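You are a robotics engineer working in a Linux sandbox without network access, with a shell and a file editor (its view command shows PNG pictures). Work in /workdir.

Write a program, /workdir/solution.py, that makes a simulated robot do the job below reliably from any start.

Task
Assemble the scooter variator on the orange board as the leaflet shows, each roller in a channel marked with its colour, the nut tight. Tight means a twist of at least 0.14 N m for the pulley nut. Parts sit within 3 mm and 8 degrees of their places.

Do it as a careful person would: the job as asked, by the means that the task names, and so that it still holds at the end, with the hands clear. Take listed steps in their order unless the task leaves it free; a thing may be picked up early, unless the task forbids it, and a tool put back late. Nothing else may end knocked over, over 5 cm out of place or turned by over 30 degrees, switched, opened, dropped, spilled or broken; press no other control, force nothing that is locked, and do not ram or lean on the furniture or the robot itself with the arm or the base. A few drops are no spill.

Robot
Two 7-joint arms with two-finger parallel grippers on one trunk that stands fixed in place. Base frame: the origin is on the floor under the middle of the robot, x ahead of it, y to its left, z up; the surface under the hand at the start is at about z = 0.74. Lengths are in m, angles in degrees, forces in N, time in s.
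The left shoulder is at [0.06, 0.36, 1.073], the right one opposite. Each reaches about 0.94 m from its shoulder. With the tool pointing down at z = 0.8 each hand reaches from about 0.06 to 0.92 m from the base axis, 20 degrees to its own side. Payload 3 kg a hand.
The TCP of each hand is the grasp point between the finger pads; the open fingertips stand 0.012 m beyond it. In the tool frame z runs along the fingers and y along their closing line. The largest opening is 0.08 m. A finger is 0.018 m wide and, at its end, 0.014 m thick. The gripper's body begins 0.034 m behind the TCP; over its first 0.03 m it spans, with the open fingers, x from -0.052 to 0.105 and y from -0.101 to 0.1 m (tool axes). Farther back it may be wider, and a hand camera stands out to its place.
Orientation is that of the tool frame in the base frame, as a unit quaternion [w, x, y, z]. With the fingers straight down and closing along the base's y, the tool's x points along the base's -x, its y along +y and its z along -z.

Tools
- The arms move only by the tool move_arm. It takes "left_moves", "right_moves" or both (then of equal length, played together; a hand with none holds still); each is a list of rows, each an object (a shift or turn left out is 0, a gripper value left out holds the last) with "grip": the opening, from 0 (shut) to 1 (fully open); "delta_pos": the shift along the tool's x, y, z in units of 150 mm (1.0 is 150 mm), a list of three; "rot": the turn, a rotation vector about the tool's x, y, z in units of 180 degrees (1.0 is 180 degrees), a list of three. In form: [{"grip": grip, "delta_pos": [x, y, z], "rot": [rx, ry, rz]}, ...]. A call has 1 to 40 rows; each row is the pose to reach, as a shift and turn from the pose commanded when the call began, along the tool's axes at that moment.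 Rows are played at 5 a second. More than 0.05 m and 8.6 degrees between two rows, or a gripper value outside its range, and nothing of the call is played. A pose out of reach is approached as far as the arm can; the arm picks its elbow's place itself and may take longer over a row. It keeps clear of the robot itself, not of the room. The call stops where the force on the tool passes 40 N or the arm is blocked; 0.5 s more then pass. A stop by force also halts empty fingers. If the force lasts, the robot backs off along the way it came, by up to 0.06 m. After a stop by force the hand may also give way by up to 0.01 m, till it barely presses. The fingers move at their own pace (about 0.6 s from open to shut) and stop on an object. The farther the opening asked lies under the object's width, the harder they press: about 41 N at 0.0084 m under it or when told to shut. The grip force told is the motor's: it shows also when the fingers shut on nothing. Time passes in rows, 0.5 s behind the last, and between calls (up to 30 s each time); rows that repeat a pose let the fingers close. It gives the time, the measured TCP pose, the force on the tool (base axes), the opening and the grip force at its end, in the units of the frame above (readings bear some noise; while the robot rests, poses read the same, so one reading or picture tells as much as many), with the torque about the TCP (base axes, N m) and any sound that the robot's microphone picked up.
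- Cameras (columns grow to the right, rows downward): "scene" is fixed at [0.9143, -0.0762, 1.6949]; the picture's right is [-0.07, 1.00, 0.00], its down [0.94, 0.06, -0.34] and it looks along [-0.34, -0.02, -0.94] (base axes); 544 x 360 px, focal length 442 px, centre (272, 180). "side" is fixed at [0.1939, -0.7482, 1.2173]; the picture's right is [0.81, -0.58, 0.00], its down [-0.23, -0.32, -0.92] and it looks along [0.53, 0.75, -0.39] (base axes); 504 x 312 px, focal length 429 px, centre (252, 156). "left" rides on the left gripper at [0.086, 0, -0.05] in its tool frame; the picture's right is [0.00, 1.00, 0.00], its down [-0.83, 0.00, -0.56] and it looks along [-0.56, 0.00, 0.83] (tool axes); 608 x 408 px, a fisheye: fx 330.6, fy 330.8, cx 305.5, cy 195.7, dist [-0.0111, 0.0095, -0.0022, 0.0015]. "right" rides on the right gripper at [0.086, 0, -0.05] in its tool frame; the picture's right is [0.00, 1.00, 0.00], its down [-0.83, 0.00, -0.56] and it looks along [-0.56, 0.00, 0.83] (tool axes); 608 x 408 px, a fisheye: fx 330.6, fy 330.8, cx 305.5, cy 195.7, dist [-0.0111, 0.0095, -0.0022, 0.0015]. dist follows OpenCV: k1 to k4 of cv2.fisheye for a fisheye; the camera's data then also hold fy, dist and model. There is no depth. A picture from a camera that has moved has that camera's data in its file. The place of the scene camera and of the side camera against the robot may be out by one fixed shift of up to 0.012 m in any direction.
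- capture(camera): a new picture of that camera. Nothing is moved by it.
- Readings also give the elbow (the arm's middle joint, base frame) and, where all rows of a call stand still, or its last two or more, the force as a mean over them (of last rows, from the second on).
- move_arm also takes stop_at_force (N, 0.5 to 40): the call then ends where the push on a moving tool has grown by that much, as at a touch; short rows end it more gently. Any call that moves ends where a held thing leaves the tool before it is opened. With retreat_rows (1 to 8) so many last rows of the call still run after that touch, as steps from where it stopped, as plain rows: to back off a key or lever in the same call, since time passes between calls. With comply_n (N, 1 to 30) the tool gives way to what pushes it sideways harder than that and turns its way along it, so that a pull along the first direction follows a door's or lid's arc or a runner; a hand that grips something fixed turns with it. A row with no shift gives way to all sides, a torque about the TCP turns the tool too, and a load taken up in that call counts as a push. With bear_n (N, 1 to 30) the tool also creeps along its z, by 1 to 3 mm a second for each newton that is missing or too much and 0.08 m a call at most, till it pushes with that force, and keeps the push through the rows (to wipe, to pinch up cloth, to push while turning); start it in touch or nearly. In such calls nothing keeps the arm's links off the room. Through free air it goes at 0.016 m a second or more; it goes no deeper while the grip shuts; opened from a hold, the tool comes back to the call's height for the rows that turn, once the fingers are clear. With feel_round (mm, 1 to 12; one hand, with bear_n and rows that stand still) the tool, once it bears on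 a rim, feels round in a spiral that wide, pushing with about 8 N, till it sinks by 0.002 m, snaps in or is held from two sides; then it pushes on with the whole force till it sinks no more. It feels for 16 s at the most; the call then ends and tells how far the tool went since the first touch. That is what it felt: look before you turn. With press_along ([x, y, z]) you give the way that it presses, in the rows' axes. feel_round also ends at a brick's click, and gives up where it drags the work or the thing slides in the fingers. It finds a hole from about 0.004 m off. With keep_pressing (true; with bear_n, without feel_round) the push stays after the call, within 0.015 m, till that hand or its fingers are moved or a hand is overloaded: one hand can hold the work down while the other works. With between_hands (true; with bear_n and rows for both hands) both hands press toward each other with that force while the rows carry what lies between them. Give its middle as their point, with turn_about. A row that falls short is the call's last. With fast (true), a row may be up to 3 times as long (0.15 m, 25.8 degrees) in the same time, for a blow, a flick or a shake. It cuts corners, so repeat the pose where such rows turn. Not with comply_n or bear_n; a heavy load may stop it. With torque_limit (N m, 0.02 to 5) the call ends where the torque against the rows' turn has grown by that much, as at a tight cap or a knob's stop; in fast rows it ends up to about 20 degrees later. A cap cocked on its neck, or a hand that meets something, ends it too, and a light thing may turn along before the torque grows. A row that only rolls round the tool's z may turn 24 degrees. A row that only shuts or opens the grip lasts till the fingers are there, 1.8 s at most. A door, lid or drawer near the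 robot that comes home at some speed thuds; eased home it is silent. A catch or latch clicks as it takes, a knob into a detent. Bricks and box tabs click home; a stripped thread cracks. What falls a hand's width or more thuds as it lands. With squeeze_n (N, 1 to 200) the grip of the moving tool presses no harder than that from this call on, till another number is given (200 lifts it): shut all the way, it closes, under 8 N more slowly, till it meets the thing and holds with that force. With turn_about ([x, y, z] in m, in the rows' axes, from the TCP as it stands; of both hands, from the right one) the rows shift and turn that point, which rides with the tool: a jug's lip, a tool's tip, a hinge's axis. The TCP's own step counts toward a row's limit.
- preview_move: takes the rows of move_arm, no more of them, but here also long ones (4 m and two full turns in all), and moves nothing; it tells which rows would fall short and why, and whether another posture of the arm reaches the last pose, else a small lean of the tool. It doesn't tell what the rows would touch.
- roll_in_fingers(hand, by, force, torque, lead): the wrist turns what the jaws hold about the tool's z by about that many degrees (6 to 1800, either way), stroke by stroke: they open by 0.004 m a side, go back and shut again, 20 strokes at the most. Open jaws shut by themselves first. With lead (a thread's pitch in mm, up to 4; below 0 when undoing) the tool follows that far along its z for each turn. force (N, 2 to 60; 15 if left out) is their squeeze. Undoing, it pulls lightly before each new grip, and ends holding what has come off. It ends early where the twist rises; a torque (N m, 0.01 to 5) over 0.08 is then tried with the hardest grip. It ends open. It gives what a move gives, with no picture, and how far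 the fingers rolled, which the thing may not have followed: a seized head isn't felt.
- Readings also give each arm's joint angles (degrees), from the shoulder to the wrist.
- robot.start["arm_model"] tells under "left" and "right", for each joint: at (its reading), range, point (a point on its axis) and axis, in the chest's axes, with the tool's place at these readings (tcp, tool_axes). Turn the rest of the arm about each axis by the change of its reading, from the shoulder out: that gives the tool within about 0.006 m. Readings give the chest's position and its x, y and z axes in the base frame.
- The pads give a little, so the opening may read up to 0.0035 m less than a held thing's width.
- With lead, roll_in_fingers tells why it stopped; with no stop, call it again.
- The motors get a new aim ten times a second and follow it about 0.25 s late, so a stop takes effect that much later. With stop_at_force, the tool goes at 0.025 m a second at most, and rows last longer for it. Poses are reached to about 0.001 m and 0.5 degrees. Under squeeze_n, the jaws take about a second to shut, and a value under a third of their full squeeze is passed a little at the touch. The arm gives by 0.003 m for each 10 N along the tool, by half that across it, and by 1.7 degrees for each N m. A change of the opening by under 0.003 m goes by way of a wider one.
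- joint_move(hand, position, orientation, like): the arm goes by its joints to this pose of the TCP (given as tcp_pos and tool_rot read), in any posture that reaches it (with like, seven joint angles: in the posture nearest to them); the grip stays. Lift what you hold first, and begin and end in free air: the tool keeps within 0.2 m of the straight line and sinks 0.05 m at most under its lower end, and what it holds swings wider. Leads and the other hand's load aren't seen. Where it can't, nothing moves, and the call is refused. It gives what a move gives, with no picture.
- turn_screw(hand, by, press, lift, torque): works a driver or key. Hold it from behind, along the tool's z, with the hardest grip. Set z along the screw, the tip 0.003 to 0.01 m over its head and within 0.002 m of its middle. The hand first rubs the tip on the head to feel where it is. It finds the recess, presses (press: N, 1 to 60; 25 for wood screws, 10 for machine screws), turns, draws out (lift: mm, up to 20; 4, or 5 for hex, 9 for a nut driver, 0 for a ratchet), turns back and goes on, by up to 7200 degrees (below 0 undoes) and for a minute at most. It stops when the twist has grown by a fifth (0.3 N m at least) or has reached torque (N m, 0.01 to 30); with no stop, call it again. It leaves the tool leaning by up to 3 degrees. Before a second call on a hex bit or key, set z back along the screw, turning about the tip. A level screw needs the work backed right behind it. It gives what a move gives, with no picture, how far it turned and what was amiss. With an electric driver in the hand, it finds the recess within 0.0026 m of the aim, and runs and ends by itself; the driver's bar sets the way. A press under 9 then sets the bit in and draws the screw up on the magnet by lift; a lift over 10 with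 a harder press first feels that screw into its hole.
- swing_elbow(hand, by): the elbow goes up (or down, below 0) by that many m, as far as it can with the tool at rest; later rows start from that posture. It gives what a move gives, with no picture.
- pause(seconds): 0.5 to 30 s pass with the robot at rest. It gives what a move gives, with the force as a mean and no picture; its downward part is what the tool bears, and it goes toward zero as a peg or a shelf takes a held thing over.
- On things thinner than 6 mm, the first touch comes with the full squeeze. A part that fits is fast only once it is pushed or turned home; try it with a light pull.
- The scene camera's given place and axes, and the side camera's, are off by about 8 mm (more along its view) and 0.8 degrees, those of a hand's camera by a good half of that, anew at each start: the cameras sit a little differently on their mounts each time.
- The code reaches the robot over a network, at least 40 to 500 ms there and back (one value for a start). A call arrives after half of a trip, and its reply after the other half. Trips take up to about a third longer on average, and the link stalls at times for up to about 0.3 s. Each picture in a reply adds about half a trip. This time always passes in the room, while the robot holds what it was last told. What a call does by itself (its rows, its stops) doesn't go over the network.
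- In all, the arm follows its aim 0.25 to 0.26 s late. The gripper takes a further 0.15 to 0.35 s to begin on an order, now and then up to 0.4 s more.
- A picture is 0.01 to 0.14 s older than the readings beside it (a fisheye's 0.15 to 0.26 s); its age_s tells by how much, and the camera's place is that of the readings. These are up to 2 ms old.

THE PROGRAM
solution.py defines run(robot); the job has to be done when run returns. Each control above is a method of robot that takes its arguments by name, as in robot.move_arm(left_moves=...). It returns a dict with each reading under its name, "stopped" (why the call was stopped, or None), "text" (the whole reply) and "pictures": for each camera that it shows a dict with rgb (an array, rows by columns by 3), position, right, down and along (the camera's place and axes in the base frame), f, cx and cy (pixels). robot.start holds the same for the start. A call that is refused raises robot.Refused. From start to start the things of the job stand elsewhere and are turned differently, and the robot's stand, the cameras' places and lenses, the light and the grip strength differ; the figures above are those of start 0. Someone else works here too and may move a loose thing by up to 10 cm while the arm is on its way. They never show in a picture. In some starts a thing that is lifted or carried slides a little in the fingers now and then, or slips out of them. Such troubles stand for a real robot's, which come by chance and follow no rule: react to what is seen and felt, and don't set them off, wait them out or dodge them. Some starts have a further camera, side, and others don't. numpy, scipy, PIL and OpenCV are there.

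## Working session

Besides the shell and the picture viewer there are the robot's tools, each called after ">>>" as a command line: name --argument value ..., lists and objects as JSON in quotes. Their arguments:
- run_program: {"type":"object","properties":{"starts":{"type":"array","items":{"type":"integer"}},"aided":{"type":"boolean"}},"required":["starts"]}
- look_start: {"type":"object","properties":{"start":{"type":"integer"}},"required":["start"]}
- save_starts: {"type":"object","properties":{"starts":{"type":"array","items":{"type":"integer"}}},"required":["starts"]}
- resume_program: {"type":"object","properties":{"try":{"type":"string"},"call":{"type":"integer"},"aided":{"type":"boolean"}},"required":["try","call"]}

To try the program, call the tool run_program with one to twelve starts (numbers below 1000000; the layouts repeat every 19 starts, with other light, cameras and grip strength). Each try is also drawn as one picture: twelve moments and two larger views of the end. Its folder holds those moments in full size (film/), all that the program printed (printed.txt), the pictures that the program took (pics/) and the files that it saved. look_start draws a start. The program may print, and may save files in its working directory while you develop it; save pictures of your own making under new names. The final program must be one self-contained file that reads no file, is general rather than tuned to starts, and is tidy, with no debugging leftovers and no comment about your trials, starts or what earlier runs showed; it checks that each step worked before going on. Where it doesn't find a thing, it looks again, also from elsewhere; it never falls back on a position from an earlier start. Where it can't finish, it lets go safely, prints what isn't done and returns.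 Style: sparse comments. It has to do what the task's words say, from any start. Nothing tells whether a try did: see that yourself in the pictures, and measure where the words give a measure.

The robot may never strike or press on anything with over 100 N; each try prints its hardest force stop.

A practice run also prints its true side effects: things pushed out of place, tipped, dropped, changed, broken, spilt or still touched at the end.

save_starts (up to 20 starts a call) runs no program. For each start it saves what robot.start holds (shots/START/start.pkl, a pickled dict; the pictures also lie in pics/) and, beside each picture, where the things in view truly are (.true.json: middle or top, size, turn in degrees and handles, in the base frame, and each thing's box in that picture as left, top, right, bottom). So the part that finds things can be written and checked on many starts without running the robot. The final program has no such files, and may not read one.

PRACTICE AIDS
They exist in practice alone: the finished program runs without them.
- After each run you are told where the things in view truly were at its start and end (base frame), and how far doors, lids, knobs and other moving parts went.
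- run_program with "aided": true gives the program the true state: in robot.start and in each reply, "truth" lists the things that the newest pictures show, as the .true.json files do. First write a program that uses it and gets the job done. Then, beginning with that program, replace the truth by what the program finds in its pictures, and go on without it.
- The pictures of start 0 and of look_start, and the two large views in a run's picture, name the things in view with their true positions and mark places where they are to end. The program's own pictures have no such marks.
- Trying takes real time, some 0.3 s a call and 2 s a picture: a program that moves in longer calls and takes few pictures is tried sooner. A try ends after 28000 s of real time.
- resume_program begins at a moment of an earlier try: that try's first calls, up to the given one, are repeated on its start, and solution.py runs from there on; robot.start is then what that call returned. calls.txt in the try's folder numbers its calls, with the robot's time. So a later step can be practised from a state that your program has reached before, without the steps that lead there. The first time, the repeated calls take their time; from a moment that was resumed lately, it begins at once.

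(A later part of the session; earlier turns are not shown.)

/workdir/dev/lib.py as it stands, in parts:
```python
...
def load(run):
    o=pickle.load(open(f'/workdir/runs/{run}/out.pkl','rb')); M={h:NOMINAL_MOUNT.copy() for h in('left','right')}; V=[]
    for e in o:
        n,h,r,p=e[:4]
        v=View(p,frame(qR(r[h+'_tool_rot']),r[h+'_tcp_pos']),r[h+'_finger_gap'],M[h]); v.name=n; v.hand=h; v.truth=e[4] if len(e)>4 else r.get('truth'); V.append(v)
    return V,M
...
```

>>> run_program --starts '[200,201,202,203,204,205,206,207,208,209]' --aided false

```text
start 200: the program ran to its end; ended at 1158 s after 550 calls; force stops 0; side effects: none; picture: runs/028_start200/film.png
truly, at the start (base frame, m): variator pulley middle [0.63, 0.095, 0.804], turned -90.0 degrees; yellow roller middle [0.56, 0.34, 0.763], turned 180.0 degrees; blue roller middle [0.63, 0.34, 0.763], turned 180.0 degrees; yellow roller middle [0.56, 0.282, 0.763], turned 180.0 degrees; blue roller middle [0.63, 0.282, 0.763], turned 180.0 degrees; yellow roller middle [0.56, 0.224, 0.763], turned 180.0 degrees; blue roller middle [0.63, 0.224, 0.763], turned 180.0 degrees; slide guide middle [0.606, 0.438, 0.747], turned 76.0 degrees; slide guide middle [0.76, 0.258, 0.759], turned -5.0 degrees; slide guide middle [0.753, 0.102, 0.759], turned -23.0 degrees; drive sleeve middle [0.787, 0.163, 0.756], turned -89.0 degrees; ramp plate middle [0.675, -0.08, 0.767], turned -90.0 degrees; thick washer middle [0.545, -0.095, 0.762], turned -90.0 degrees; pulley nut middle [0.442, 0.126, 0.745], turned 131.0 degrees; orange job board middle [0.63, 0.095, 0.753], turned -90.0 degrees; orange t-shirt middle [0.758, 0.497, 0.784]
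truly, at the end (base frame, m): variator pulley middle [0.63, 0.095, 0.804], turned -90.0 degrees; yellow roller middle [0.631, 0.065, 0.813], turned -90.0 degrees; blue roller middle [0.63, 0.125, 0.814], turned 90.0 degrees; yellow roller middle [0.604, 0.11, 0.813], turned 151.0 degrees; blue roller middle [0.658, 0.079, 0.813], turned 150.0 degrees; yellow roller middle [0.657, 0.111, 0.814], turned 29.0 degrees; blue roller middle [0.603, 0.079, 0.814], turned 30.0 degrees; slide guide middle [0.579, 0.095, 0.831], turned 180.0 degrees; slide guide middle [0.655, 0.05, 0.831], turned -60.0 degrees; slide guide middle [0.656, 0.139, 0.831], turned 60.0 degrees; drive sleeve middle [0.63, 0.095, 0.803], turned -63.0 degrees; ramp plate middle [0.63, 0.095, 0.832], turned -91.0 degrees; thick washer middle [0.63, 0.095, 0.84], turned 25.0 degrees; pulley nut middle [0.63, 0.095, 0.847], turned 46.0 degrees; spark plug carton middle [0.515, -0.43, 0.751], turned -90.0 degrees; green flat box left side middle [0.458, -0.539, 0.741], turned to 0.0 degrees (shut 90.0, open 0.0)
truly, parts that move: green flat box left side turns from 90 (shut) to 0 (open) degrees: 0 at the start, 0 to 0 on the way, 0 at the end
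the ramp plate slipped out of the fingers; trying again
the variator is assembled and the nut is tight

start 201: the program ran to its end; ended at 1103 s after 547 calls; force stops 0; side effects: none; picture: runs/028_start201/film.png
truly, at the start (base frame, m): variator pulley middle [0.731, 0.094, 0.804], turned -89.0 degrees; yellow roller middle [0.659, 0.339, 0.763], turned -179.0 degrees; blue roller middle [0.729, 0.339, 0.763], turned -179.0 degrees; yellow roller middle [0.659, 0.281, 0.763], turned -179.0 degrees; blue roller middle [0.729, 0.281, 0.763], turned -179.0 degrees; yellow roller middle [0.66, 0.223, 0.763], turned -179.0 degrees; blue roller middle [0.73, 0.223, 0.763], turned -179.0 degrees; slide guide middle [0.676, 0.184, 0.759], turned 146.0 degrees; slide guide middle [0.814, 0.197, 0.759], turned -170.0 degrees; slide guide middle [0.787, -0.083, 0.759], turned 164.0 degrees; drive sleeve middle [0.595, 0.244, 0.774], turned -18.0 degrees; ramp plate middle [0.684, -0.207, 0.757], turned 98.0 degrees; thick washer middle [0.648, -0.097, 0.762], turned -89.0 degrees; pulley nut middle [0.619, 0.127, 0.757], turned -108.0 degrees; orange job board middle [0.731, 0.094, 0.753], turned -89.0 degrees; spark plug carton middle [0.615, -0.43, 0.751], turned -90.0 degrees
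truly, at the end (base frame, m): variator pulley middle [0.731, 0.094, 0.804], turned -89.0 degrees; yellow roller middle [0.705, 0.109, 0.814], turned 152.0 degrees; blue roller middle [0.731, 0.125, 0.814], turned 90.0 degrees; yellow roller middle [0.731, 0.063, 0.813], turned 91.0 degrees; blue roller middle [0.759, 0.079, 0.814], turned 151.0 degrees; yellow roller middle [0.759, 0.111, 0.814], turned -149.0 degrees; blue roller middle [0.705, 0.079, 0.813], turned -149.0 degrees; slide guide middle [0.68, 0.094, 0.831], turned -179.0 degrees; slide guide middle [0.756, 0.14, 0.831], turned 61.0 degrees; slide guide middle [0.758, 0.05, 0.831], turned -59.0 degrees; drive sleeve middle [0.731, 0.094, 0.803], turned -38.0 degrees; ramp plate middle [0.731, 0.095, 0.832], turned 31.0 degrees; thick washer middle [0.731, 0.094, 0.84], turned -128.0 degrees; pulley nut middle [0.731, 0.094, 0.847], turned -135.0 degrees; green flat box left front ear middle [0.451, -0.539, 0.741], turned to -0.0 degrees (shut 90.0, open 0.0); green flat box left side middle [0.558, -0.539, 0.741], turned to 0.0 degrees (shut 90.0, open 0.0)
truly, parts that move: green flat box left front ear turns from 90 (shut) to 0 (open) degrees: -0 at the start, -0 to -0 on the way, -0 at the end; green flat box left side turns from 90 (shut) to 0 (open) degrees: 0 at the start, 0 to 0 on the way, 0 at the end
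the variator is assembled and the nut is tight

start 202: the program ran to its end; ended at 1031 s after 533 calls; force stops 0; side effects: none; picture: runs/028_start202/film.png
truly, at the start (base frame, m): variator pulley middle [0.689, -0.09, 0.804], turned -167.0 degrees; yellow roller middle [0.61, 0.24, 0.763], turned 0.0 degrees; blue roller middle [0.68, 0.24, 0.763], turned 0.0 degrees; yellow roller middle [0.61, 0.182, 0.763], turned 0.0 degrees; blue roller middle [0.68, 0.182, 0.763], turned 0.0 degrees; yellow roller middle [0.61, 0.124, 0.763], turned 0.0 degrees; blue roller middle [0.68, 0.124, 0.763], turned 0.0 degrees; slide guide middle [0.56, 0.239, 0.759], turned 178.0 degrees; slide guide middle [0.656, 0.297, 0.747], turned 114.0 degrees; slide guide middle [0.644, -0.201, 0.759], turned 74.0 degrees; drive sleeve middle [0.523, -0.31, 0.762], turned 91.0 degrees; ramp plate middle [0.738, -0.276, 0.758], turned 177.0 degrees; thick washer middle [0.595, -0.195, 0.762], turned -90.0 degrees; pulley nut middle [0.578, -0.007, 0.757], turned 109.0 degrees; spark plug carton middle [0.565, -0.53, 0.751], turned -90.0 degrees; brake pad carton middle [0.635, -0.53, 0.751], turned -90.0 degrees
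truly, at the end (base frame, m): variator pulley middle [0.689, -0.09, 0.804], turned -167.0 degrees; yellow roller middle [0.659, -0.097, 0.814], turned -165.0 degrees; blue roller middle [0.719, -0.082, 0.814], turned 13.0 degrees; yellow roller middle [0.698, -0.06, 0.814], turned 73.0 degrees; blue roller middle [0.667, -0.067, 0.814], turned -47.0 degrees; yellow roller middle [0.71, -0.112, 0.814], turned -47.0 degrees; blue roller middle [0.68, -0.12, 0.814], turned -106.0 degrees; slide guide middle [0.678, -0.039, 0.831], turned 103.0 degrees; slide guide middle [0.651, -0.125, 0.831], turned -137.0 degrees; slide guide middle [0.738, -0.105, 0.831], turned -17.0 degrees; drive sleeve middle [0.689, -0.09, 0.803], turned -171.0 degrees; ramp plate middle [0.689, -0.09, 0.832], turned -167.0 degrees; thick washer middle [0.689, -0.09, 0.84], turned -37.0 degrees; pulley nut middle [0.689, -0.09, 0.847], turned 149.0 degrees; spark plug carton middle [0.565, -0.53, 0.751], turned -90.0 degrees; green flat box left front ear middle [0.401, -0.639, 0.741], turned to -0.0 degrees (shut 90.0, open 0.0)
truly, parts that move: green flat box left front ear turns from 90 (shut) to 0 (open) degrees: -0 at the start, -0 to -0 on the way, -0 at the end
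the variator is assembled and the nut is tight

start 203: the program ran to its end; ended at 1113 s after 459 calls; force stops 0; side effects: none; picture: runs/028_start203/film.png
truly, at the start (base frame, m): variator pulley middle [0.757, 0.022, 0.804], turned 170.0 degrees; yellow roller middle [0.61, 0.24, 0.763], turned -180.0 degrees; blue roller middle [0.68, 0.24, 0.763], turned -180.0 degrees; yellow roller middle [0.61, 0.182, 0.763], turned -180.0 degrees; blue roller middle [0.68, 0.182, 0.763], turned -180.0 degrees; yellow roller middle [0.61, 0.124, 0.763], turned -180.0 degrees; blue roller middle [0.68, 0.124, 0.763], turned -180.0 degrees; slide guide middle [0.646, 0.269, 0.759], turned 57.0 degrees; slide guide middle [0.726, 0.169, 0.759], turned -112.0 degrees; slide guide middle [0.621, -0.116, 0.759], turned 119.0 degrees; drive sleeve middle [0.591, -0.354, 0.762], turned 127.0 degrees; ramp plate middle [0.478, 0.001, 0.746], turned 176.0 degrees; thick washer middle [0.595, -0.195, 0.762], turned -90.0 degrees; pulley nut middle [0.574, -0.284, 0.757], turned -38.0 degrees; orange t-shirt middle [0.808, 0.398, 0.784]; orange job board middle [0.68, -0.005, 0.753], turned -90.0 degrees
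truly, at the end (base frame, m): variator pulley middle [0.757, 0.022, 0.804], turned 170.0 degrees; yellow roller middle [0.727, 0.028, 0.813], turned 169.0 degrees; blue roller middle [0.737, -0.001, 0.814], turned 50.0 degrees; yellow roller middle [0.777, 0.047, 0.813], turned 50.0 degrees; blue roller middle [0.747, 0.051, 0.813], turned 110.0 degrees; yellow roller middle [0.767, -0.008, 0.814], turned -71.0 degrees; blue roller middle [0.787, 0.017, 0.814], turned -11.0 degrees; slide guide middle [0.708, 0.005, 0.831], turned -160.0 degrees; slide guide middle [0.766, 0.073, 0.831], turned 79.0 degrees; slide guide middle [0.796, -0.011, 0.831], turned -40.0 degrees; drive sleeve middle [0.757, 0.023, 0.803], turned 26.0 degrees; ramp plate middle [0.757, 0.022, 0.832], turned -71.0 degrees; thick washer middle [0.757, 0.022, 0.84], turned -160.0 degrees; pulley nut middle [0.757, 0.022, 0.847], turned 4.0 degrees; spark plug carton middle [0.565, -0.53, 0.751], turned -90.0 degrees; green flat box left front ear middle [0.401, -0.639, 0.741], turned to -0.0 degrees (shut 90.0, open 0.0)
truly, parts that move: green flat box left front ear turns from 90 (shut) to 0 (open) degrees: -0 at the start, -0 to -0 on the way, -0 at the end; green flat box left side turns from 90 (shut) to 0 (open) degrees: 0 at the start, 0 to 0 on the way, 0 at the end
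the variator is assembled and the nut is tight

start 204: the program ran to its end; ended at 1232 s after 644 calls; force stops 0; side effects: none; picture: runs/028_start204/film.png
truly, at the start (base frame, m): variator pulley middle [0.652, 0.049, 0.804], turned 18.0 degrees; yellow roller middle [0.66, 0.29, 0.763], turned -180.0 degrees; blue roller middle [0.73, 0.29, 0.763], turned -180.0 degrees; yellow roller middle [0.66, 0.232, 0.763], turned -180.0 degrees; blue roller middle [0.73, 0.232, 0.763], turned -180.0 degrees; yellow roller middle [0.66, 0.174, 0.763], turned -180.0 degrees; blue roller middle [0.73, 0.174, 0.763], turned -180.0 degrees; slide guide middle [0.56, 0.191, 0.747], turned 109.0 degrees; slide guide middle [0.654, 0.35, 0.747], turned -37.0 degrees; slide guide middle [0.815, 0.11, 0.759], turned -80.0 degrees; drive sleeve middle [0.857, 0.102, 0.774], turned -73.0 degrees; ramp plate middle [0.775, -0.13, 0.767], turned -90.0 degrees; thick washer middle [0.645, -0.145, 0.762], turned -90.0 degrees; pulley nut middle [0.494, -0.022, 0.745], turned -123.0 degrees; spark plug carton middle [0.615, -0.48, 0.751], turned -90.0 degrees
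truly, at the end (base frame, m): variator pulley middle [0.653, 0.049, 0.804], turned 18.0 degrees; yellow roller middle [0.629, 0.071, 0.814], turned 138.0 degrees; blue roller middle [0.675, 0.029, 0.814], turned -43.0 degrees; yellow roller middle [0.646, 0.018, 0.813], turned 77.0 degrees; blue roller middle [0.659, 0.079, 0.814], turned 76.0 degrees; yellow roller middle [0.683, 0.059, 0.813], turned -162.0 degrees; blue roller middle [0.622, 0.04, 0.814], turned 17.0 degrees; slide guide middle [0.602, 0.06, 0.831], turned 168.0 degrees; slide guide middle [0.687, 0.088, 0.831], turned 48.0 degrees; slide guide middle [0.668, 0.0, 0.831], turned -72.0 degrees; drive sleeve middle [0.653, 0.05, 0.803], turned -160.0 degrees; ramp plate middle [0.652, 0.05, 0.832], turned 18.0 degrees; thick washer middle [0.652, 0.05, 0.84], turned -42.0 degrees; pulley nut middle [0.653, 0.049, 0.847], turned -86.0 degrees; green flat box left front ear middle [0.451, -0.589, 0.741], turned to -0.0 degrees (shut 90.0, open 0.0); spark plug carton middle [0.615, -0.48, 0.751], turned -90.0 degrees
truly, parts that move: green flat box left front ear turns from 90 (shut) to 0 (open) degrees: -0 at the start, -0 to -0 on the way, -0 at the end
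the yellow roller isn't seen in its seat; trying again
the drive sleeve isn't where it was; trying again
the variator is assembled and the nut is tight

start 205: the program ran to its end; ended at 1350 s after 645 calls; force stops 0; side effects: none; picture: runs/028_start205/film.png
truly, at the start (base frame, m): variator pulley middle [0.592, -0.081, 0.802], turned 147.0 degrees; yellow roller middle [0.66, 0.19, 0.763], turned -180.0 degrees; blue roller middle [0.73, 0.19, 0.763], turned -180.0 degrees; yellow roller middle [0.66, 0.132, 0.763], turned -180.0 degrees; blue roller middle [0.73, 0.132, 0.763], turned -180.0 degrees; yellow roller middle [0.66, 0.074, 0.763], turned -180.0 degrees; blue roller middle [0.73, 0.074, 0.763], turned -180.0 degrees; slide guide middle [0.769, 0.083, 0.759], turned 173.0 degrees; slide guide middle [0.882, -0.059, 0.747], turned 94.0 degrees; slide guide middle [0.842, 0.122, 0.759], turned -16.0 degrees; drive sleeve middle [0.552, -0.305, 0.762], turned 2.0 degrees; ramp plate middle [0.77, -0.353, 0.757], turned 110.0 degrees; thick washer middle [0.645, -0.245, 0.762], turned -90.0 degrees; pulley nut middle [0.717, -0.184, 0.757], turned -152.0 degrees; orange job board middle [0.73, -0.055, 0.753], turned -90.0 degrees
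truly, at the end (base frame, m): variator pulley middle [0.505, -0.114, 0.792], turned 173.0 degrees; yellow roller middle [0.475, -0.11, 0.801], turned 173.0 degrees; blue roller middle [0.486, -0.138, 0.802], turned -128.0 degrees; yellow roller middle [0.517, -0.144, 0.802], turned 113.0 degrees; blue roller middle [0.535, -0.117, 0.801], turned -8.0 degrees; yellow roller middle [0.524, -0.09, 0.802], turned 53.0 degrees; blue roller middle [0.493, -0.085, 0.802], turned 113.0 degrees; slide guide middle [0.512, -0.063, 0.819], turned 83.0 degrees; slide guide middle [0.546, -0.145, 0.819], turned -37.0 degrees; slide guide middle [0.457, -0.134, 0.819], turned -157.0 degrees; drive sleeve middle [0.505, -0.114, 0.791], turned -60.0 degrees; ramp plate middle [0.505, -0.113, 0.82], turned 53.0 degrees; thick washer middle [0.505, -0.114, 0.828], turned -48.0 degrees; pulley nut middle [0.505, -0.114, 0.835], turned 129.0 degrees; spark plug carton middle [0.615, -0.58, 0.751], turned -90.0 degrees; green flat box left front ear middle [0.451, -0.689, 0.741], turned to -0.0 degrees (shut 90.0, open 0.0)
truly, parts that move: green flat box left front ear turns from 90 (shut) to 0 (open) degrees: -0 at the start, -0 to -0 on the way, -0 at the end
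the pulley was moved during the survey; trying again
the variator is assembled and the nut is tight

start 206: the program ran to its end; ended at 1022 s after 496 calls; force stops 0; side effects: none; picture: runs/028_start206/film.png
truly, at the start (base frame, m): variator pulley middle [0.546, 0.108, 0.799], turned -85.0 degrees; yellow roller middle [0.66, 0.29, 0.763], turned 180.0 degrees; blue roller middle [0.73, 0.29, 0.763], turned 180.0 degrees; yellow roller middle [0.66, 0.232, 0.763], turned 180.0 degrees; blue roller middle [0.73, 0.232, 0.763], turned 180.0 degrees; yellow roller middle [0.66, 0.174, 0.763], turned 180.0 degrees; blue roller middle [0.73, 0.174, 0.763], turned 180.0 degrees; slide guide middle [0.641, 0.344, 0.747], turned -173.0 degrees; slide guide middle [0.722, 0.099, 0.759], turned 137.0 degrees; slide guide middle [0.68, 0.075, 0.759], turned -160.0 degrees; drive sleeve middle [0.895, 0.11, 0.752], turned -90.0 degrees; ramp plate middle [0.749, -0.026, 0.758], turned -179.0 degrees; thick washer middle [0.645, -0.145, 0.762], turned -90.0 degrees; pulley nut middle [0.6, -0.045, 0.757], turned 168.0 degrees; orange t-shirt middle [0.858, 0.448, 0.784]; orange job board middle [0.73, 0.045, 0.753], turned -90.0 degrees
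truly, at the end (base frame, m): variator pulley middle [0.546, 0.108, 0.799], turned -86.0 degrees; yellow roller middle [0.57, 0.125, 0.811], turned -113.0 degrees; blue roller middle [0.572, 0.094, 0.811], turned 126.0 degrees; yellow roller middle [0.517, 0.121, 0.804], turned 125.0 degrees; blue roller middle [0.518, 0.09, 0.805], turned -31.0 degrees; yellow roller middle [0.547, 0.078, 0.808], turned -55.0 degrees; blue roller middle [0.542, 0.138, 0.807], turned 63.0 degrees; slide guide middle [0.492, 0.104, 0.82], turned -176.0 degrees; slide guide middle [0.565, 0.154, 0.828], turned 64.0 degrees; slide guide middle [0.572, 0.065, 0.829], turned -56.0 degrees; drive sleeve middle [0.546, 0.108, 0.798], turned -133.0 degrees; ramp plate middle [0.543, 0.108, 0.826], turned -86.0 degrees; thick washer middle [0.542, 0.108, 0.834], turned 16.0 degrees; pulley nut middle [0.541, 0.108, 0.841], turned 48.0 degrees; green flat box left front ear middle [0.451, -0.589, 0.741], turned to -0.0 degrees (shut 90.0, open 0.0); spark plug carton middle [0.615, -0.48, 0.751], turned -90.0 degrees
truly, parts that move: green flat box left front ear turns from 90 (shut) to 0 (open) degrees: -0 at the start, -0 to -0 on the way, -0 at the end; green flat box left side turns from 90 (shut) to 0 (open) degrees: 0 at the start, 0 to 0 on the way, 0 at the end
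the variator is assembled and the nut is tight

start 207: the program ran to its end; ended at 1186 s after 585 calls; force stops 0; side effects: none; picture: runs/028_start207/film.png
truly, at the start (base frame, m): variator pulley middle [0.452, -0.103, 0.799], turned -128.0 degrees; yellow roller middle [0.561, 0.14, 0.763], turned -180.0 degrees; blue roller middle [0.631, 0.14, 0.763], turned -180.0 degrees; yellow roller middle [0.561, 0.082, 0.763], turned 180.0 degrees; blue roller middle [0.631, 0.082, 0.763], turned -180.0 degrees; yellow roller middle [0.561, 0.024, 0.763], turned -180.0 degrees; blue roller middle [0.631, 0.024, 0.763], turned 180.0 degrees; slide guide middle [0.601, 0.202, 0.747], turned -112.0 degrees; slide guide middle [0.803, 0.152, 0.747], turned -144.0 degrees; slide guide middle [0.558, 0.176, 0.759], turned -42.0 degrees; drive sleeve middle [0.609, -0.023, 0.774], turned 176.0 degrees; ramp plate middle [0.658, -0.164, 0.758], turned -131.0 degrees; thick washer middle [0.545, -0.295, 0.762], turned -90.0 degrees; pulley nut middle [0.663, -0.405, 0.751], turned -144.0 degrees; orange t-shirt middle [0.758, 0.297, 0.784]; orange job board middle [0.63, -0.105, 0.753], turned -90.0 degrees
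truly, at the end (base frame, m): variator pulley middle [0.452, -0.103, 0.798], turned -128.0 degrees; yellow roller middle [0.482, -0.107, 0.81], turned 165.0 degrees; blue roller middle [0.469, -0.079, 0.809], turned 49.0 degrees; yellow roller middle [0.439, -0.074, 0.807], turned 87.0 degrees; blue roller middle [0.461, -0.131, 0.809], turned -48.0 degrees; yellow roller middle [0.431, -0.127, 0.806], turned -104.0 degrees; blue roller middle [0.42, -0.098, 0.805], turned -6.0 degrees; slide guide middle [0.496, -0.084, 0.83], turned 22.0 degrees; slide guide middle [0.409, -0.071, 0.823], turned 141.0 degrees; slide guide middle [0.441, -0.154, 0.825], turned -98.0 degrees; drive sleeve middle [0.451, -0.103, 0.798], turned 107.0 degrees; ramp plate middle [0.449, -0.103, 0.826], turned -8.0 degrees; thick washer middle [0.448, -0.103, 0.834], turned -161.0 degrees; pulley nut middle [0.448, -0.103, 0.841], turned -55.0 degrees; folded orange t-shirt middle [0.434, 0.641, 0.769], turned -89.0 degrees; spark plug carton middle [0.515, -0.63, 0.751], turned -90.0 degrees
the blue roller isn't where it was; trying again
the variator is assembled and the nut is tight

start 208: the program ran to its end; ended at 1495 s after 726 calls; force stops 0; side effects: none; picture: runs/028_start208/film.png
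truly, at the start (base frame, m): variator pulley middle [0.704, 0.011, 0.804], turned -80.0 degrees; yellow roller middle [0.56, 0.24, 0.763], turned -180.0 degrees; blue roller middle [0.63, 0.24, 0.763], turned -180.0 degrees; yellow roller middle [0.56, 0.182, 0.763], turned -180.0 degrees; blue roller middle [0.63, 0.182, 0.763], turned -180.0 degrees; yellow roller middle [0.56, 0.124, 0.763], turned -180.0 degrees; blue roller middle [0.63, 0.124, 0.763], turned -180.0 degrees; slide guide middle [0.601, 0.315, 0.747], turned 1.0 degrees; slide guide middle [0.786, 0.254, 0.747], turned 73.0 degrees; slide guide middle [0.584, -0.174, 0.759], turned 28.0 degrees; drive sleeve middle [0.478, -0.099, 0.762], turned 103.0 degrees; ramp plate middle [0.675, -0.18, 0.767], turned -90.0 degrees; thick washer middle [0.545, -0.195, 0.762], turned -90.0 degrees; pulley nut middle [0.36, -0.31, 0.745], turned 158.0 degrees; orange t-shirt middle [0.758, 0.398, 0.784]; orange job board middle [0.63, -0.005, 0.753], turned -90.0 degrees
truly, at the end (base frame, m): variator pulley middle [0.704, 0.012, 0.804], turned -80.0 degrees; yellow roller middle [0.709, -0.018, 0.814], turned -81.0 degrees; blue roller middle [0.734, 0.001, 0.814], turned 160.0 degrees; yellow roller middle [0.728, 0.031, 0.814], turned 42.0 degrees; blue roller middle [0.698, 0.043, 0.813], turned 100.0 degrees; yellow roller middle [0.675, 0.023, 0.814], turned 159.0 degrees; blue roller middle [0.68, -0.008, 0.814], turned 40.0 degrees; slide guide middle [0.737, -0.028, 0.831], turned -50.0 degrees; slide guide middle [0.722, 0.06, 0.831], turned 70.0 degrees; slide guide middle [0.653, 0.003, 0.831], turned -170.0 degrees; drive sleeve middle [0.704, 0.011, 0.803], turned 88.0 degrees; ramp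 plate middle [0.703, 0.012, 0.832], turned 40.0 degrees; thick washer middle [0.704, 0.012, 0.84], turned -16.0 degrees; pulley nut middle [0.704, 0.012, 0.847], turned -139.0 degrees; spark plug carton middle [0.515, -0.53, 0.751], turned -90.0 degrees; brake pad carton middle [0.585, -0.53, 0.751], turned -90.0 degrees
the ramp plate jams over its seat; trying again
the nut slipped out of the fingers; trying again
the variator is assembled and the nut is tight

start 209: the program ran to its end; ended at 1199 s after 485 calls; force stops 0; side effects: none; picture: runs/028_start209/film.png
truly, at the start (base frame, m): variator pulley middle [0.751, -0.102, 0.804], turned -102.0 degrees; yellow roller middle [0.66, 0.14, 0.763], turned 180.0 degrees; blue roller middle [0.73, 0.14, 0.763], turned 180.0 degrees; yellow roller middle [0.66, 0.082, 0.763], turned 180.0 degrees; blue roller middle [0.73, 0.082, 0.763], turned 180.0 degrees; yellow roller middle [0.66, 0.024, 0.763], turned 180.0 degrees; blue roller middle [0.73, 0.024, 0.763], turned 180.0 degrees; slide guide middle [0.613, -0.044, 0.759], turned 159.0 degrees; slide guide middle [0.857, -0.161, 0.759], turned 127.0 degrees; slide guide middle [0.602, 0.034, 0.759], turned -131.0 degrees; drive sleeve middle [0.672, -0.388, 0.774], turned -177.0 degrees; ramp plate middle [0.472, -0.131, 0.746], turned -161.0 degrees; thick washer middle [0.645, -0.295, 0.762], turned -90.0 degrees; pulley nut middle [0.783, -0.367, 0.757], turned 146.0 degrees; orange t-shirt middle [0.858, 0.297, 0.784]; orange job board middle [0.73, -0.105, 0.753], turned -90.0 degrees
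truly, at the end (base frame, m): variator pulley middle [0.751, -0.102, 0.804], turned -102.0 degrees; yellow roller middle [0.728, -0.081, 0.814], turned 138.0 degrees; blue roller middle [0.722, -0.112, 0.813], turned -162.0 degrees; yellow roller middle [0.744, -0.132, 0.813], turned -102.0 degrees; blue roller middle [0.757, -0.072, 0.813], turned -101.0 degrees; yellow roller middle [0.78, -0.093, 0.814], turned 18.0 degrees; blue roller middle [0.774, -0.122, 0.814], turned -42.0 degrees; slide guide middle [0.767, -0.151, 0.831], turned -72.0 degrees; slide guide middle [0.785, -0.063, 0.831], turned 47.0 degrees; slide guide middle [0.701, -0.091, 0.831], turned 169.0 degrees; drive sleeve middle [0.751, -0.102, 0.803], turned 141.0 degrees; ramp plate middle [0.751, -0.102, 0.832], turned 138.0 degrees; thick washer middle [0.751, -0.102, 0.84], turned -21.0 degrees; pulley nut middle [0.751, -0.102, 0.847], turned 35.0 degrees; folded orange t-shirt middle [0.534, 0.641, 0.769], turned -89.0 degrees; folded orange t-shirt middle [0.551, 0.646, 0.749], turned -91.0 degrees
the variator is assembled and the nut is tight
```

View /workdir/runs/028_start205/film.png

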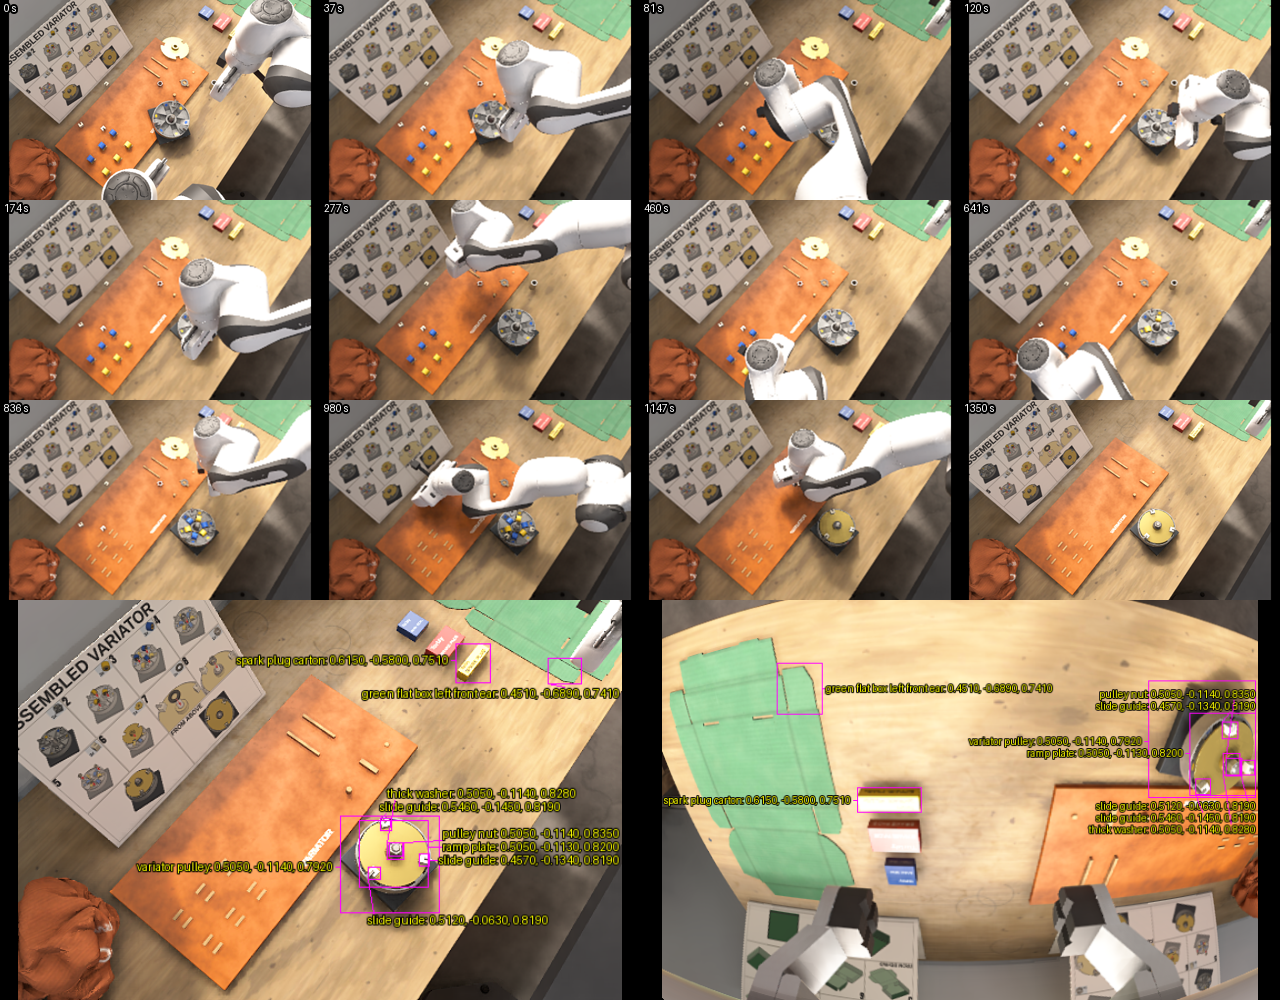

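```bash
cd /workdir; ls runs/028_start205/film; python3 - <<'E'
import json,glob
for f in sorted(glob.glob('/workdir/shots/16/pics/*scene*.true.json')):
    for t in json.load(open(f)) if isinstance(json.load(open(f)),list) else json.load(open(f)).get('things',[]):
        if 'pulley' in t['name'] or 'board' in t['name']: print(t)
E
```

```text
00_0s.png
01_37s.png
02_81s.png
03_120s.png
04_174s.png
05_277s.png
06_460s.png
07_641s.png
08_836s.png
09_980s.png
10_1147s.png
11_1350s.png
{'name': 'variator pulley', 'centre': [0.546, 0.108, 0.799], 'size': [0.135, 0.13, 0.104], 'yaw': -85.0, 'tilt': 7, 'foot_top_z': [0.739, 0.858], 'box': [250, 174, 331, 263]}
{'name': 'pulley nut', 'centre': [0.6, -0.045, 0.757], 'size': [0.022, 0.019, 0.011], 'yaw': 168.0, 'tilt': 0, 'foot_top_z': [0.752, 0.763]}
{'name': 'orange job board', 'centre': [0.73, 0.045, 0.753], 'size': [0.58, 0.27, 0.026], 'yaw': -90.0, 'tilt': 0, 'foot_top_z': [0.74, 0.766], 'box': [79, 125, 300, 328]}
```

View /workdir/runs/028_start208/film.png

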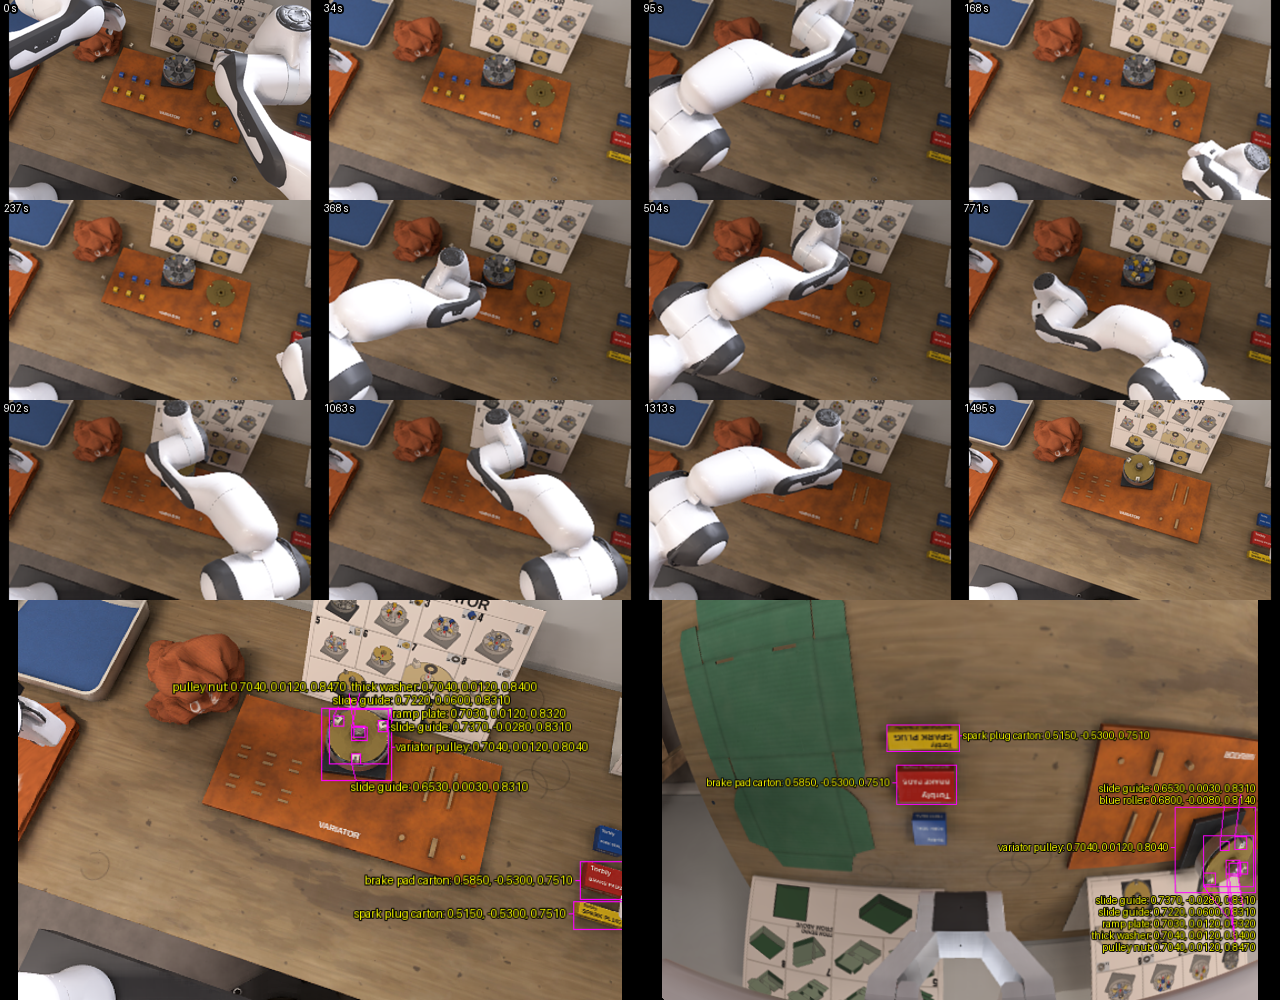

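View /workdir/runs/028_start207/film.png

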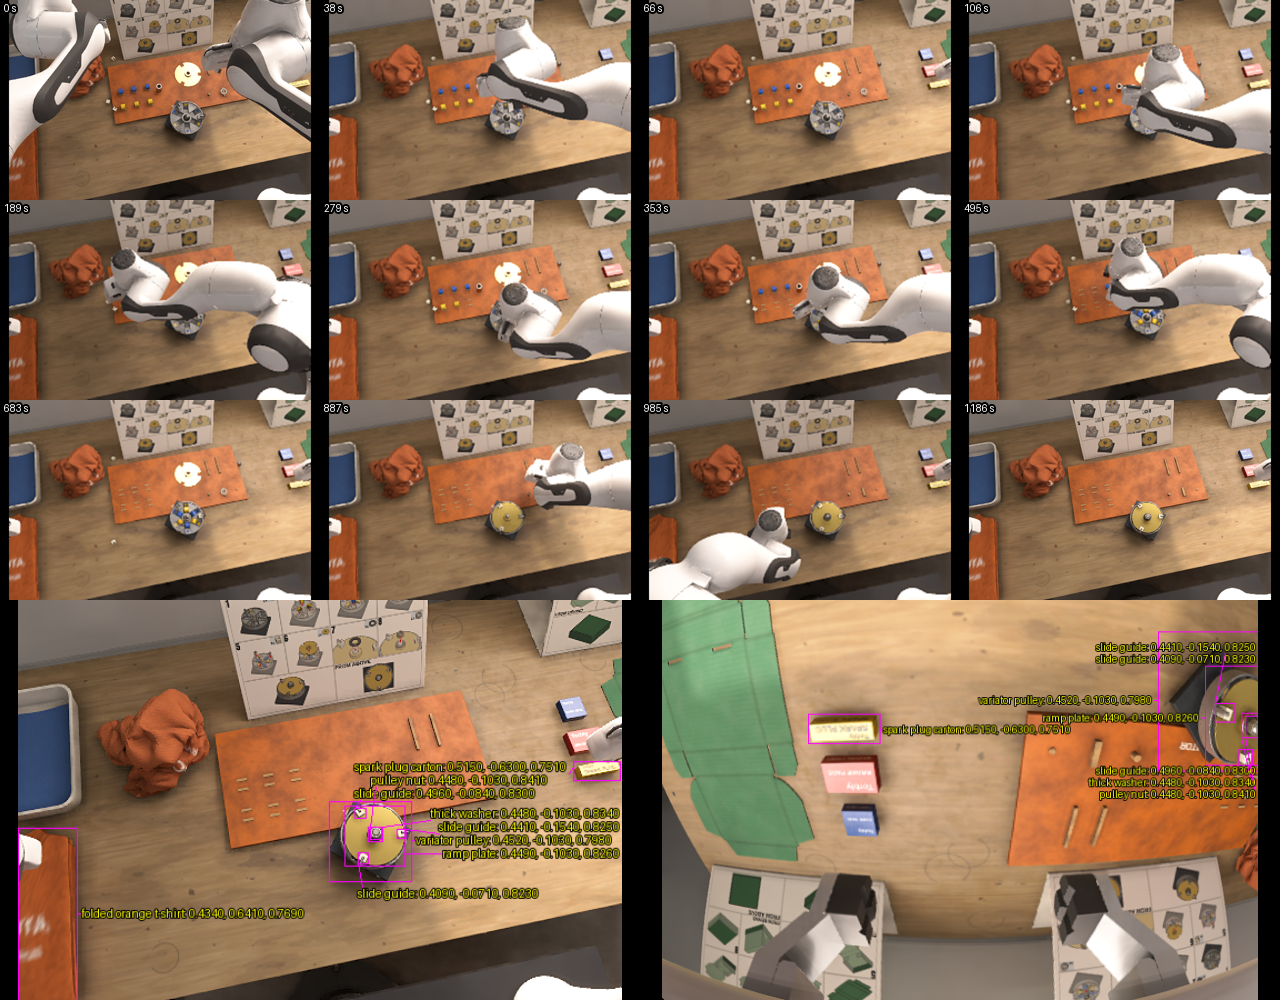

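View /workdir/start0/pics/000_scene.png

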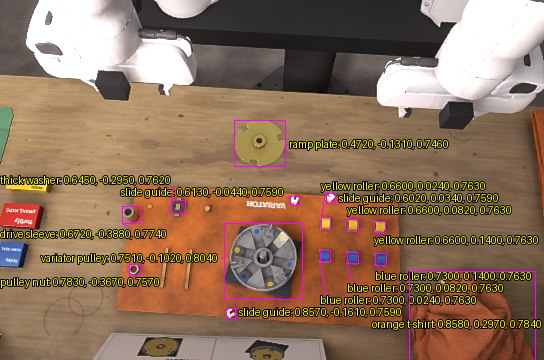

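```bash
cd /workdir/dev; cat > chk.py <<'E'
import numpy as np,sys
# per start: pulley x y z yaw | 6 rollers (Y B Y B Y B) | 3 guides | sleeve | plate | washer | nut   (mm, deg)
def check(name,txt):
    v=np.array([[float(x) for x in p.split()] for p in txt.split(';')]); P=v[0]; out=[]
    def seat(a,r,z): return P[:3]+[r*np.cos(np.radians(a)),r*np.sin(np.radians(a)),z-52]
    d=[];a=[]
    for i,p in enumerate(v[1:7]):
        A=min((P[3]+60*(i%2)+120*k for k in range(3)),key=lambda A:np.linalg.norm(seat(A,31.3,61.5)-p[:3])); d.append(np.linalg.norm(seat(A,31.3,61.5)-p[:3])); a.append(abs((p[3]-A+90)%180-90))
    for p in v[7:10]:
        A=min((P[3]+30+120*k for k in range(3)),key=lambda A:np.linalg.norm(seat(A,51.4,79)-p[:3])); d.append(np.linalg.norm(seat(A,51.4,79)-p[:3])); a.append(abs((p[3]-A+180)%360-180))
    for p,z in zip(v[10:],(51,80,88,95)): d.append(np.linalg.norm(seat(0,0,z)-p[:3]))
    a.append(abs((v[11,3]-P[3]+60)%120-60))
    print(name,'worst offset %.1f mm, worst turn %.0f deg'%(max(d),max(a)))
for l in open(sys.argv[1]):
    if l.strip(): check(*l.split(':'))
E
cat > end028.txt <<'E'
200:630 95 804 -90;631 65 813 -90;630 125 814 90;604 110 813 151;658 79 813 150;657 111 814 29;603 79 814 30;579 95 831 180;655 50 831 -60;656 139 831 60;630 95 803 -63;630 95 832 -91;630 95 840 25;630 95 847 46
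201:731 94 804 -89;705 109 814 152;731 125 814 90;731 63 813 91;759 79 814 151;759 111 814 -149;705 79 813 -149;680 94 831 -179;756 140 831 61;758 50 831 -59;731 94 803 -38;731 95 832 31;731 94 840 0;731 94 847 0
202:689 -90 804 -167;659 -97 814 -165;719 -82 814 13;698 -60 814 73;667 -67 814 -47;710 -112 814 -47;680 -120 814 -106;678 -39 831 103;651 -125 831 -137;738 -105 831 -17;689 -90 803 0;689 -90 832 -167;689 -90 840 0;689 -90 847 0
203:757 22 804 170;727 28 813 169;737 -1 814 50;777 47 813 50;747 51 813 110;767 -8 814 -71;787 17 814 -11;708 5 831 -160;766 73 831 79;796 -11 831 -40;757 23 803 0;757 22 832 -71;757 22 840 0;757 22 847 0
204:653 49 804 18;629 71 814 138;675 29 814 -43;646 18 813 77;659 79 814 76;683 59 813 -162;622 40 814 17;602 60 831 168;687 88 831 48;668 0 831 -72;653 50 803 0;652 50 832 18;652 50 840 0;653 49 847 0
205:505 -114 792 173;475 -110 801 173;486 -138 802 -128;517 -144 802 113;535 -117 801 -8;524 -90 802 53;493 -85 802 113;512 -63 819 83;546 -145 819 -37;457 -134 819 -157;505 -114 791 0;505 -113 820 53;505 -114 828 0;505 -114 835 0
208:704 12 804 -80;709 -18 814 -81;734 1 814 160;728 31 814 42;698 43 813 100;675 23 814 159;680 -8 814 40;737 -28 831 -50;722 60 831 70;653 3 831 -170;704 11 803 0;703 12 832 40;704 12 840 0;704 12 847 0
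209:751 -102 804 -102;728 -81 814 138;722 -112 813 -162;744 -132 813 -102;757 -72 813 -101;780 -93 814 18;774 -122 814 -42;767 -151 831 -72;785 -63 831 47;701 -91 831 169;751 -102 803 0;751 -102 832 138;751 -102 840 0;751 -102 847 0
E
python3 chk.py end028.txt
```

```text
200 worst offset 1.7 mm, worst turn 1 deg
201 worst offset 1.5 mm, worst turn 1 deg
202 worst offset 1.2 mm, worst turn 2 deg
203 worst offset 1.1 mm, worst turn 1 deg
204 worst offset 1.7 mm, worst turn 2 deg
205 worst offset 1.4 mm, worst turn 1 deg
208 worst offset 1.2 mm, worst turn 2 deg
209 worst offset 1.1 mm, worst turn 1 deg
```

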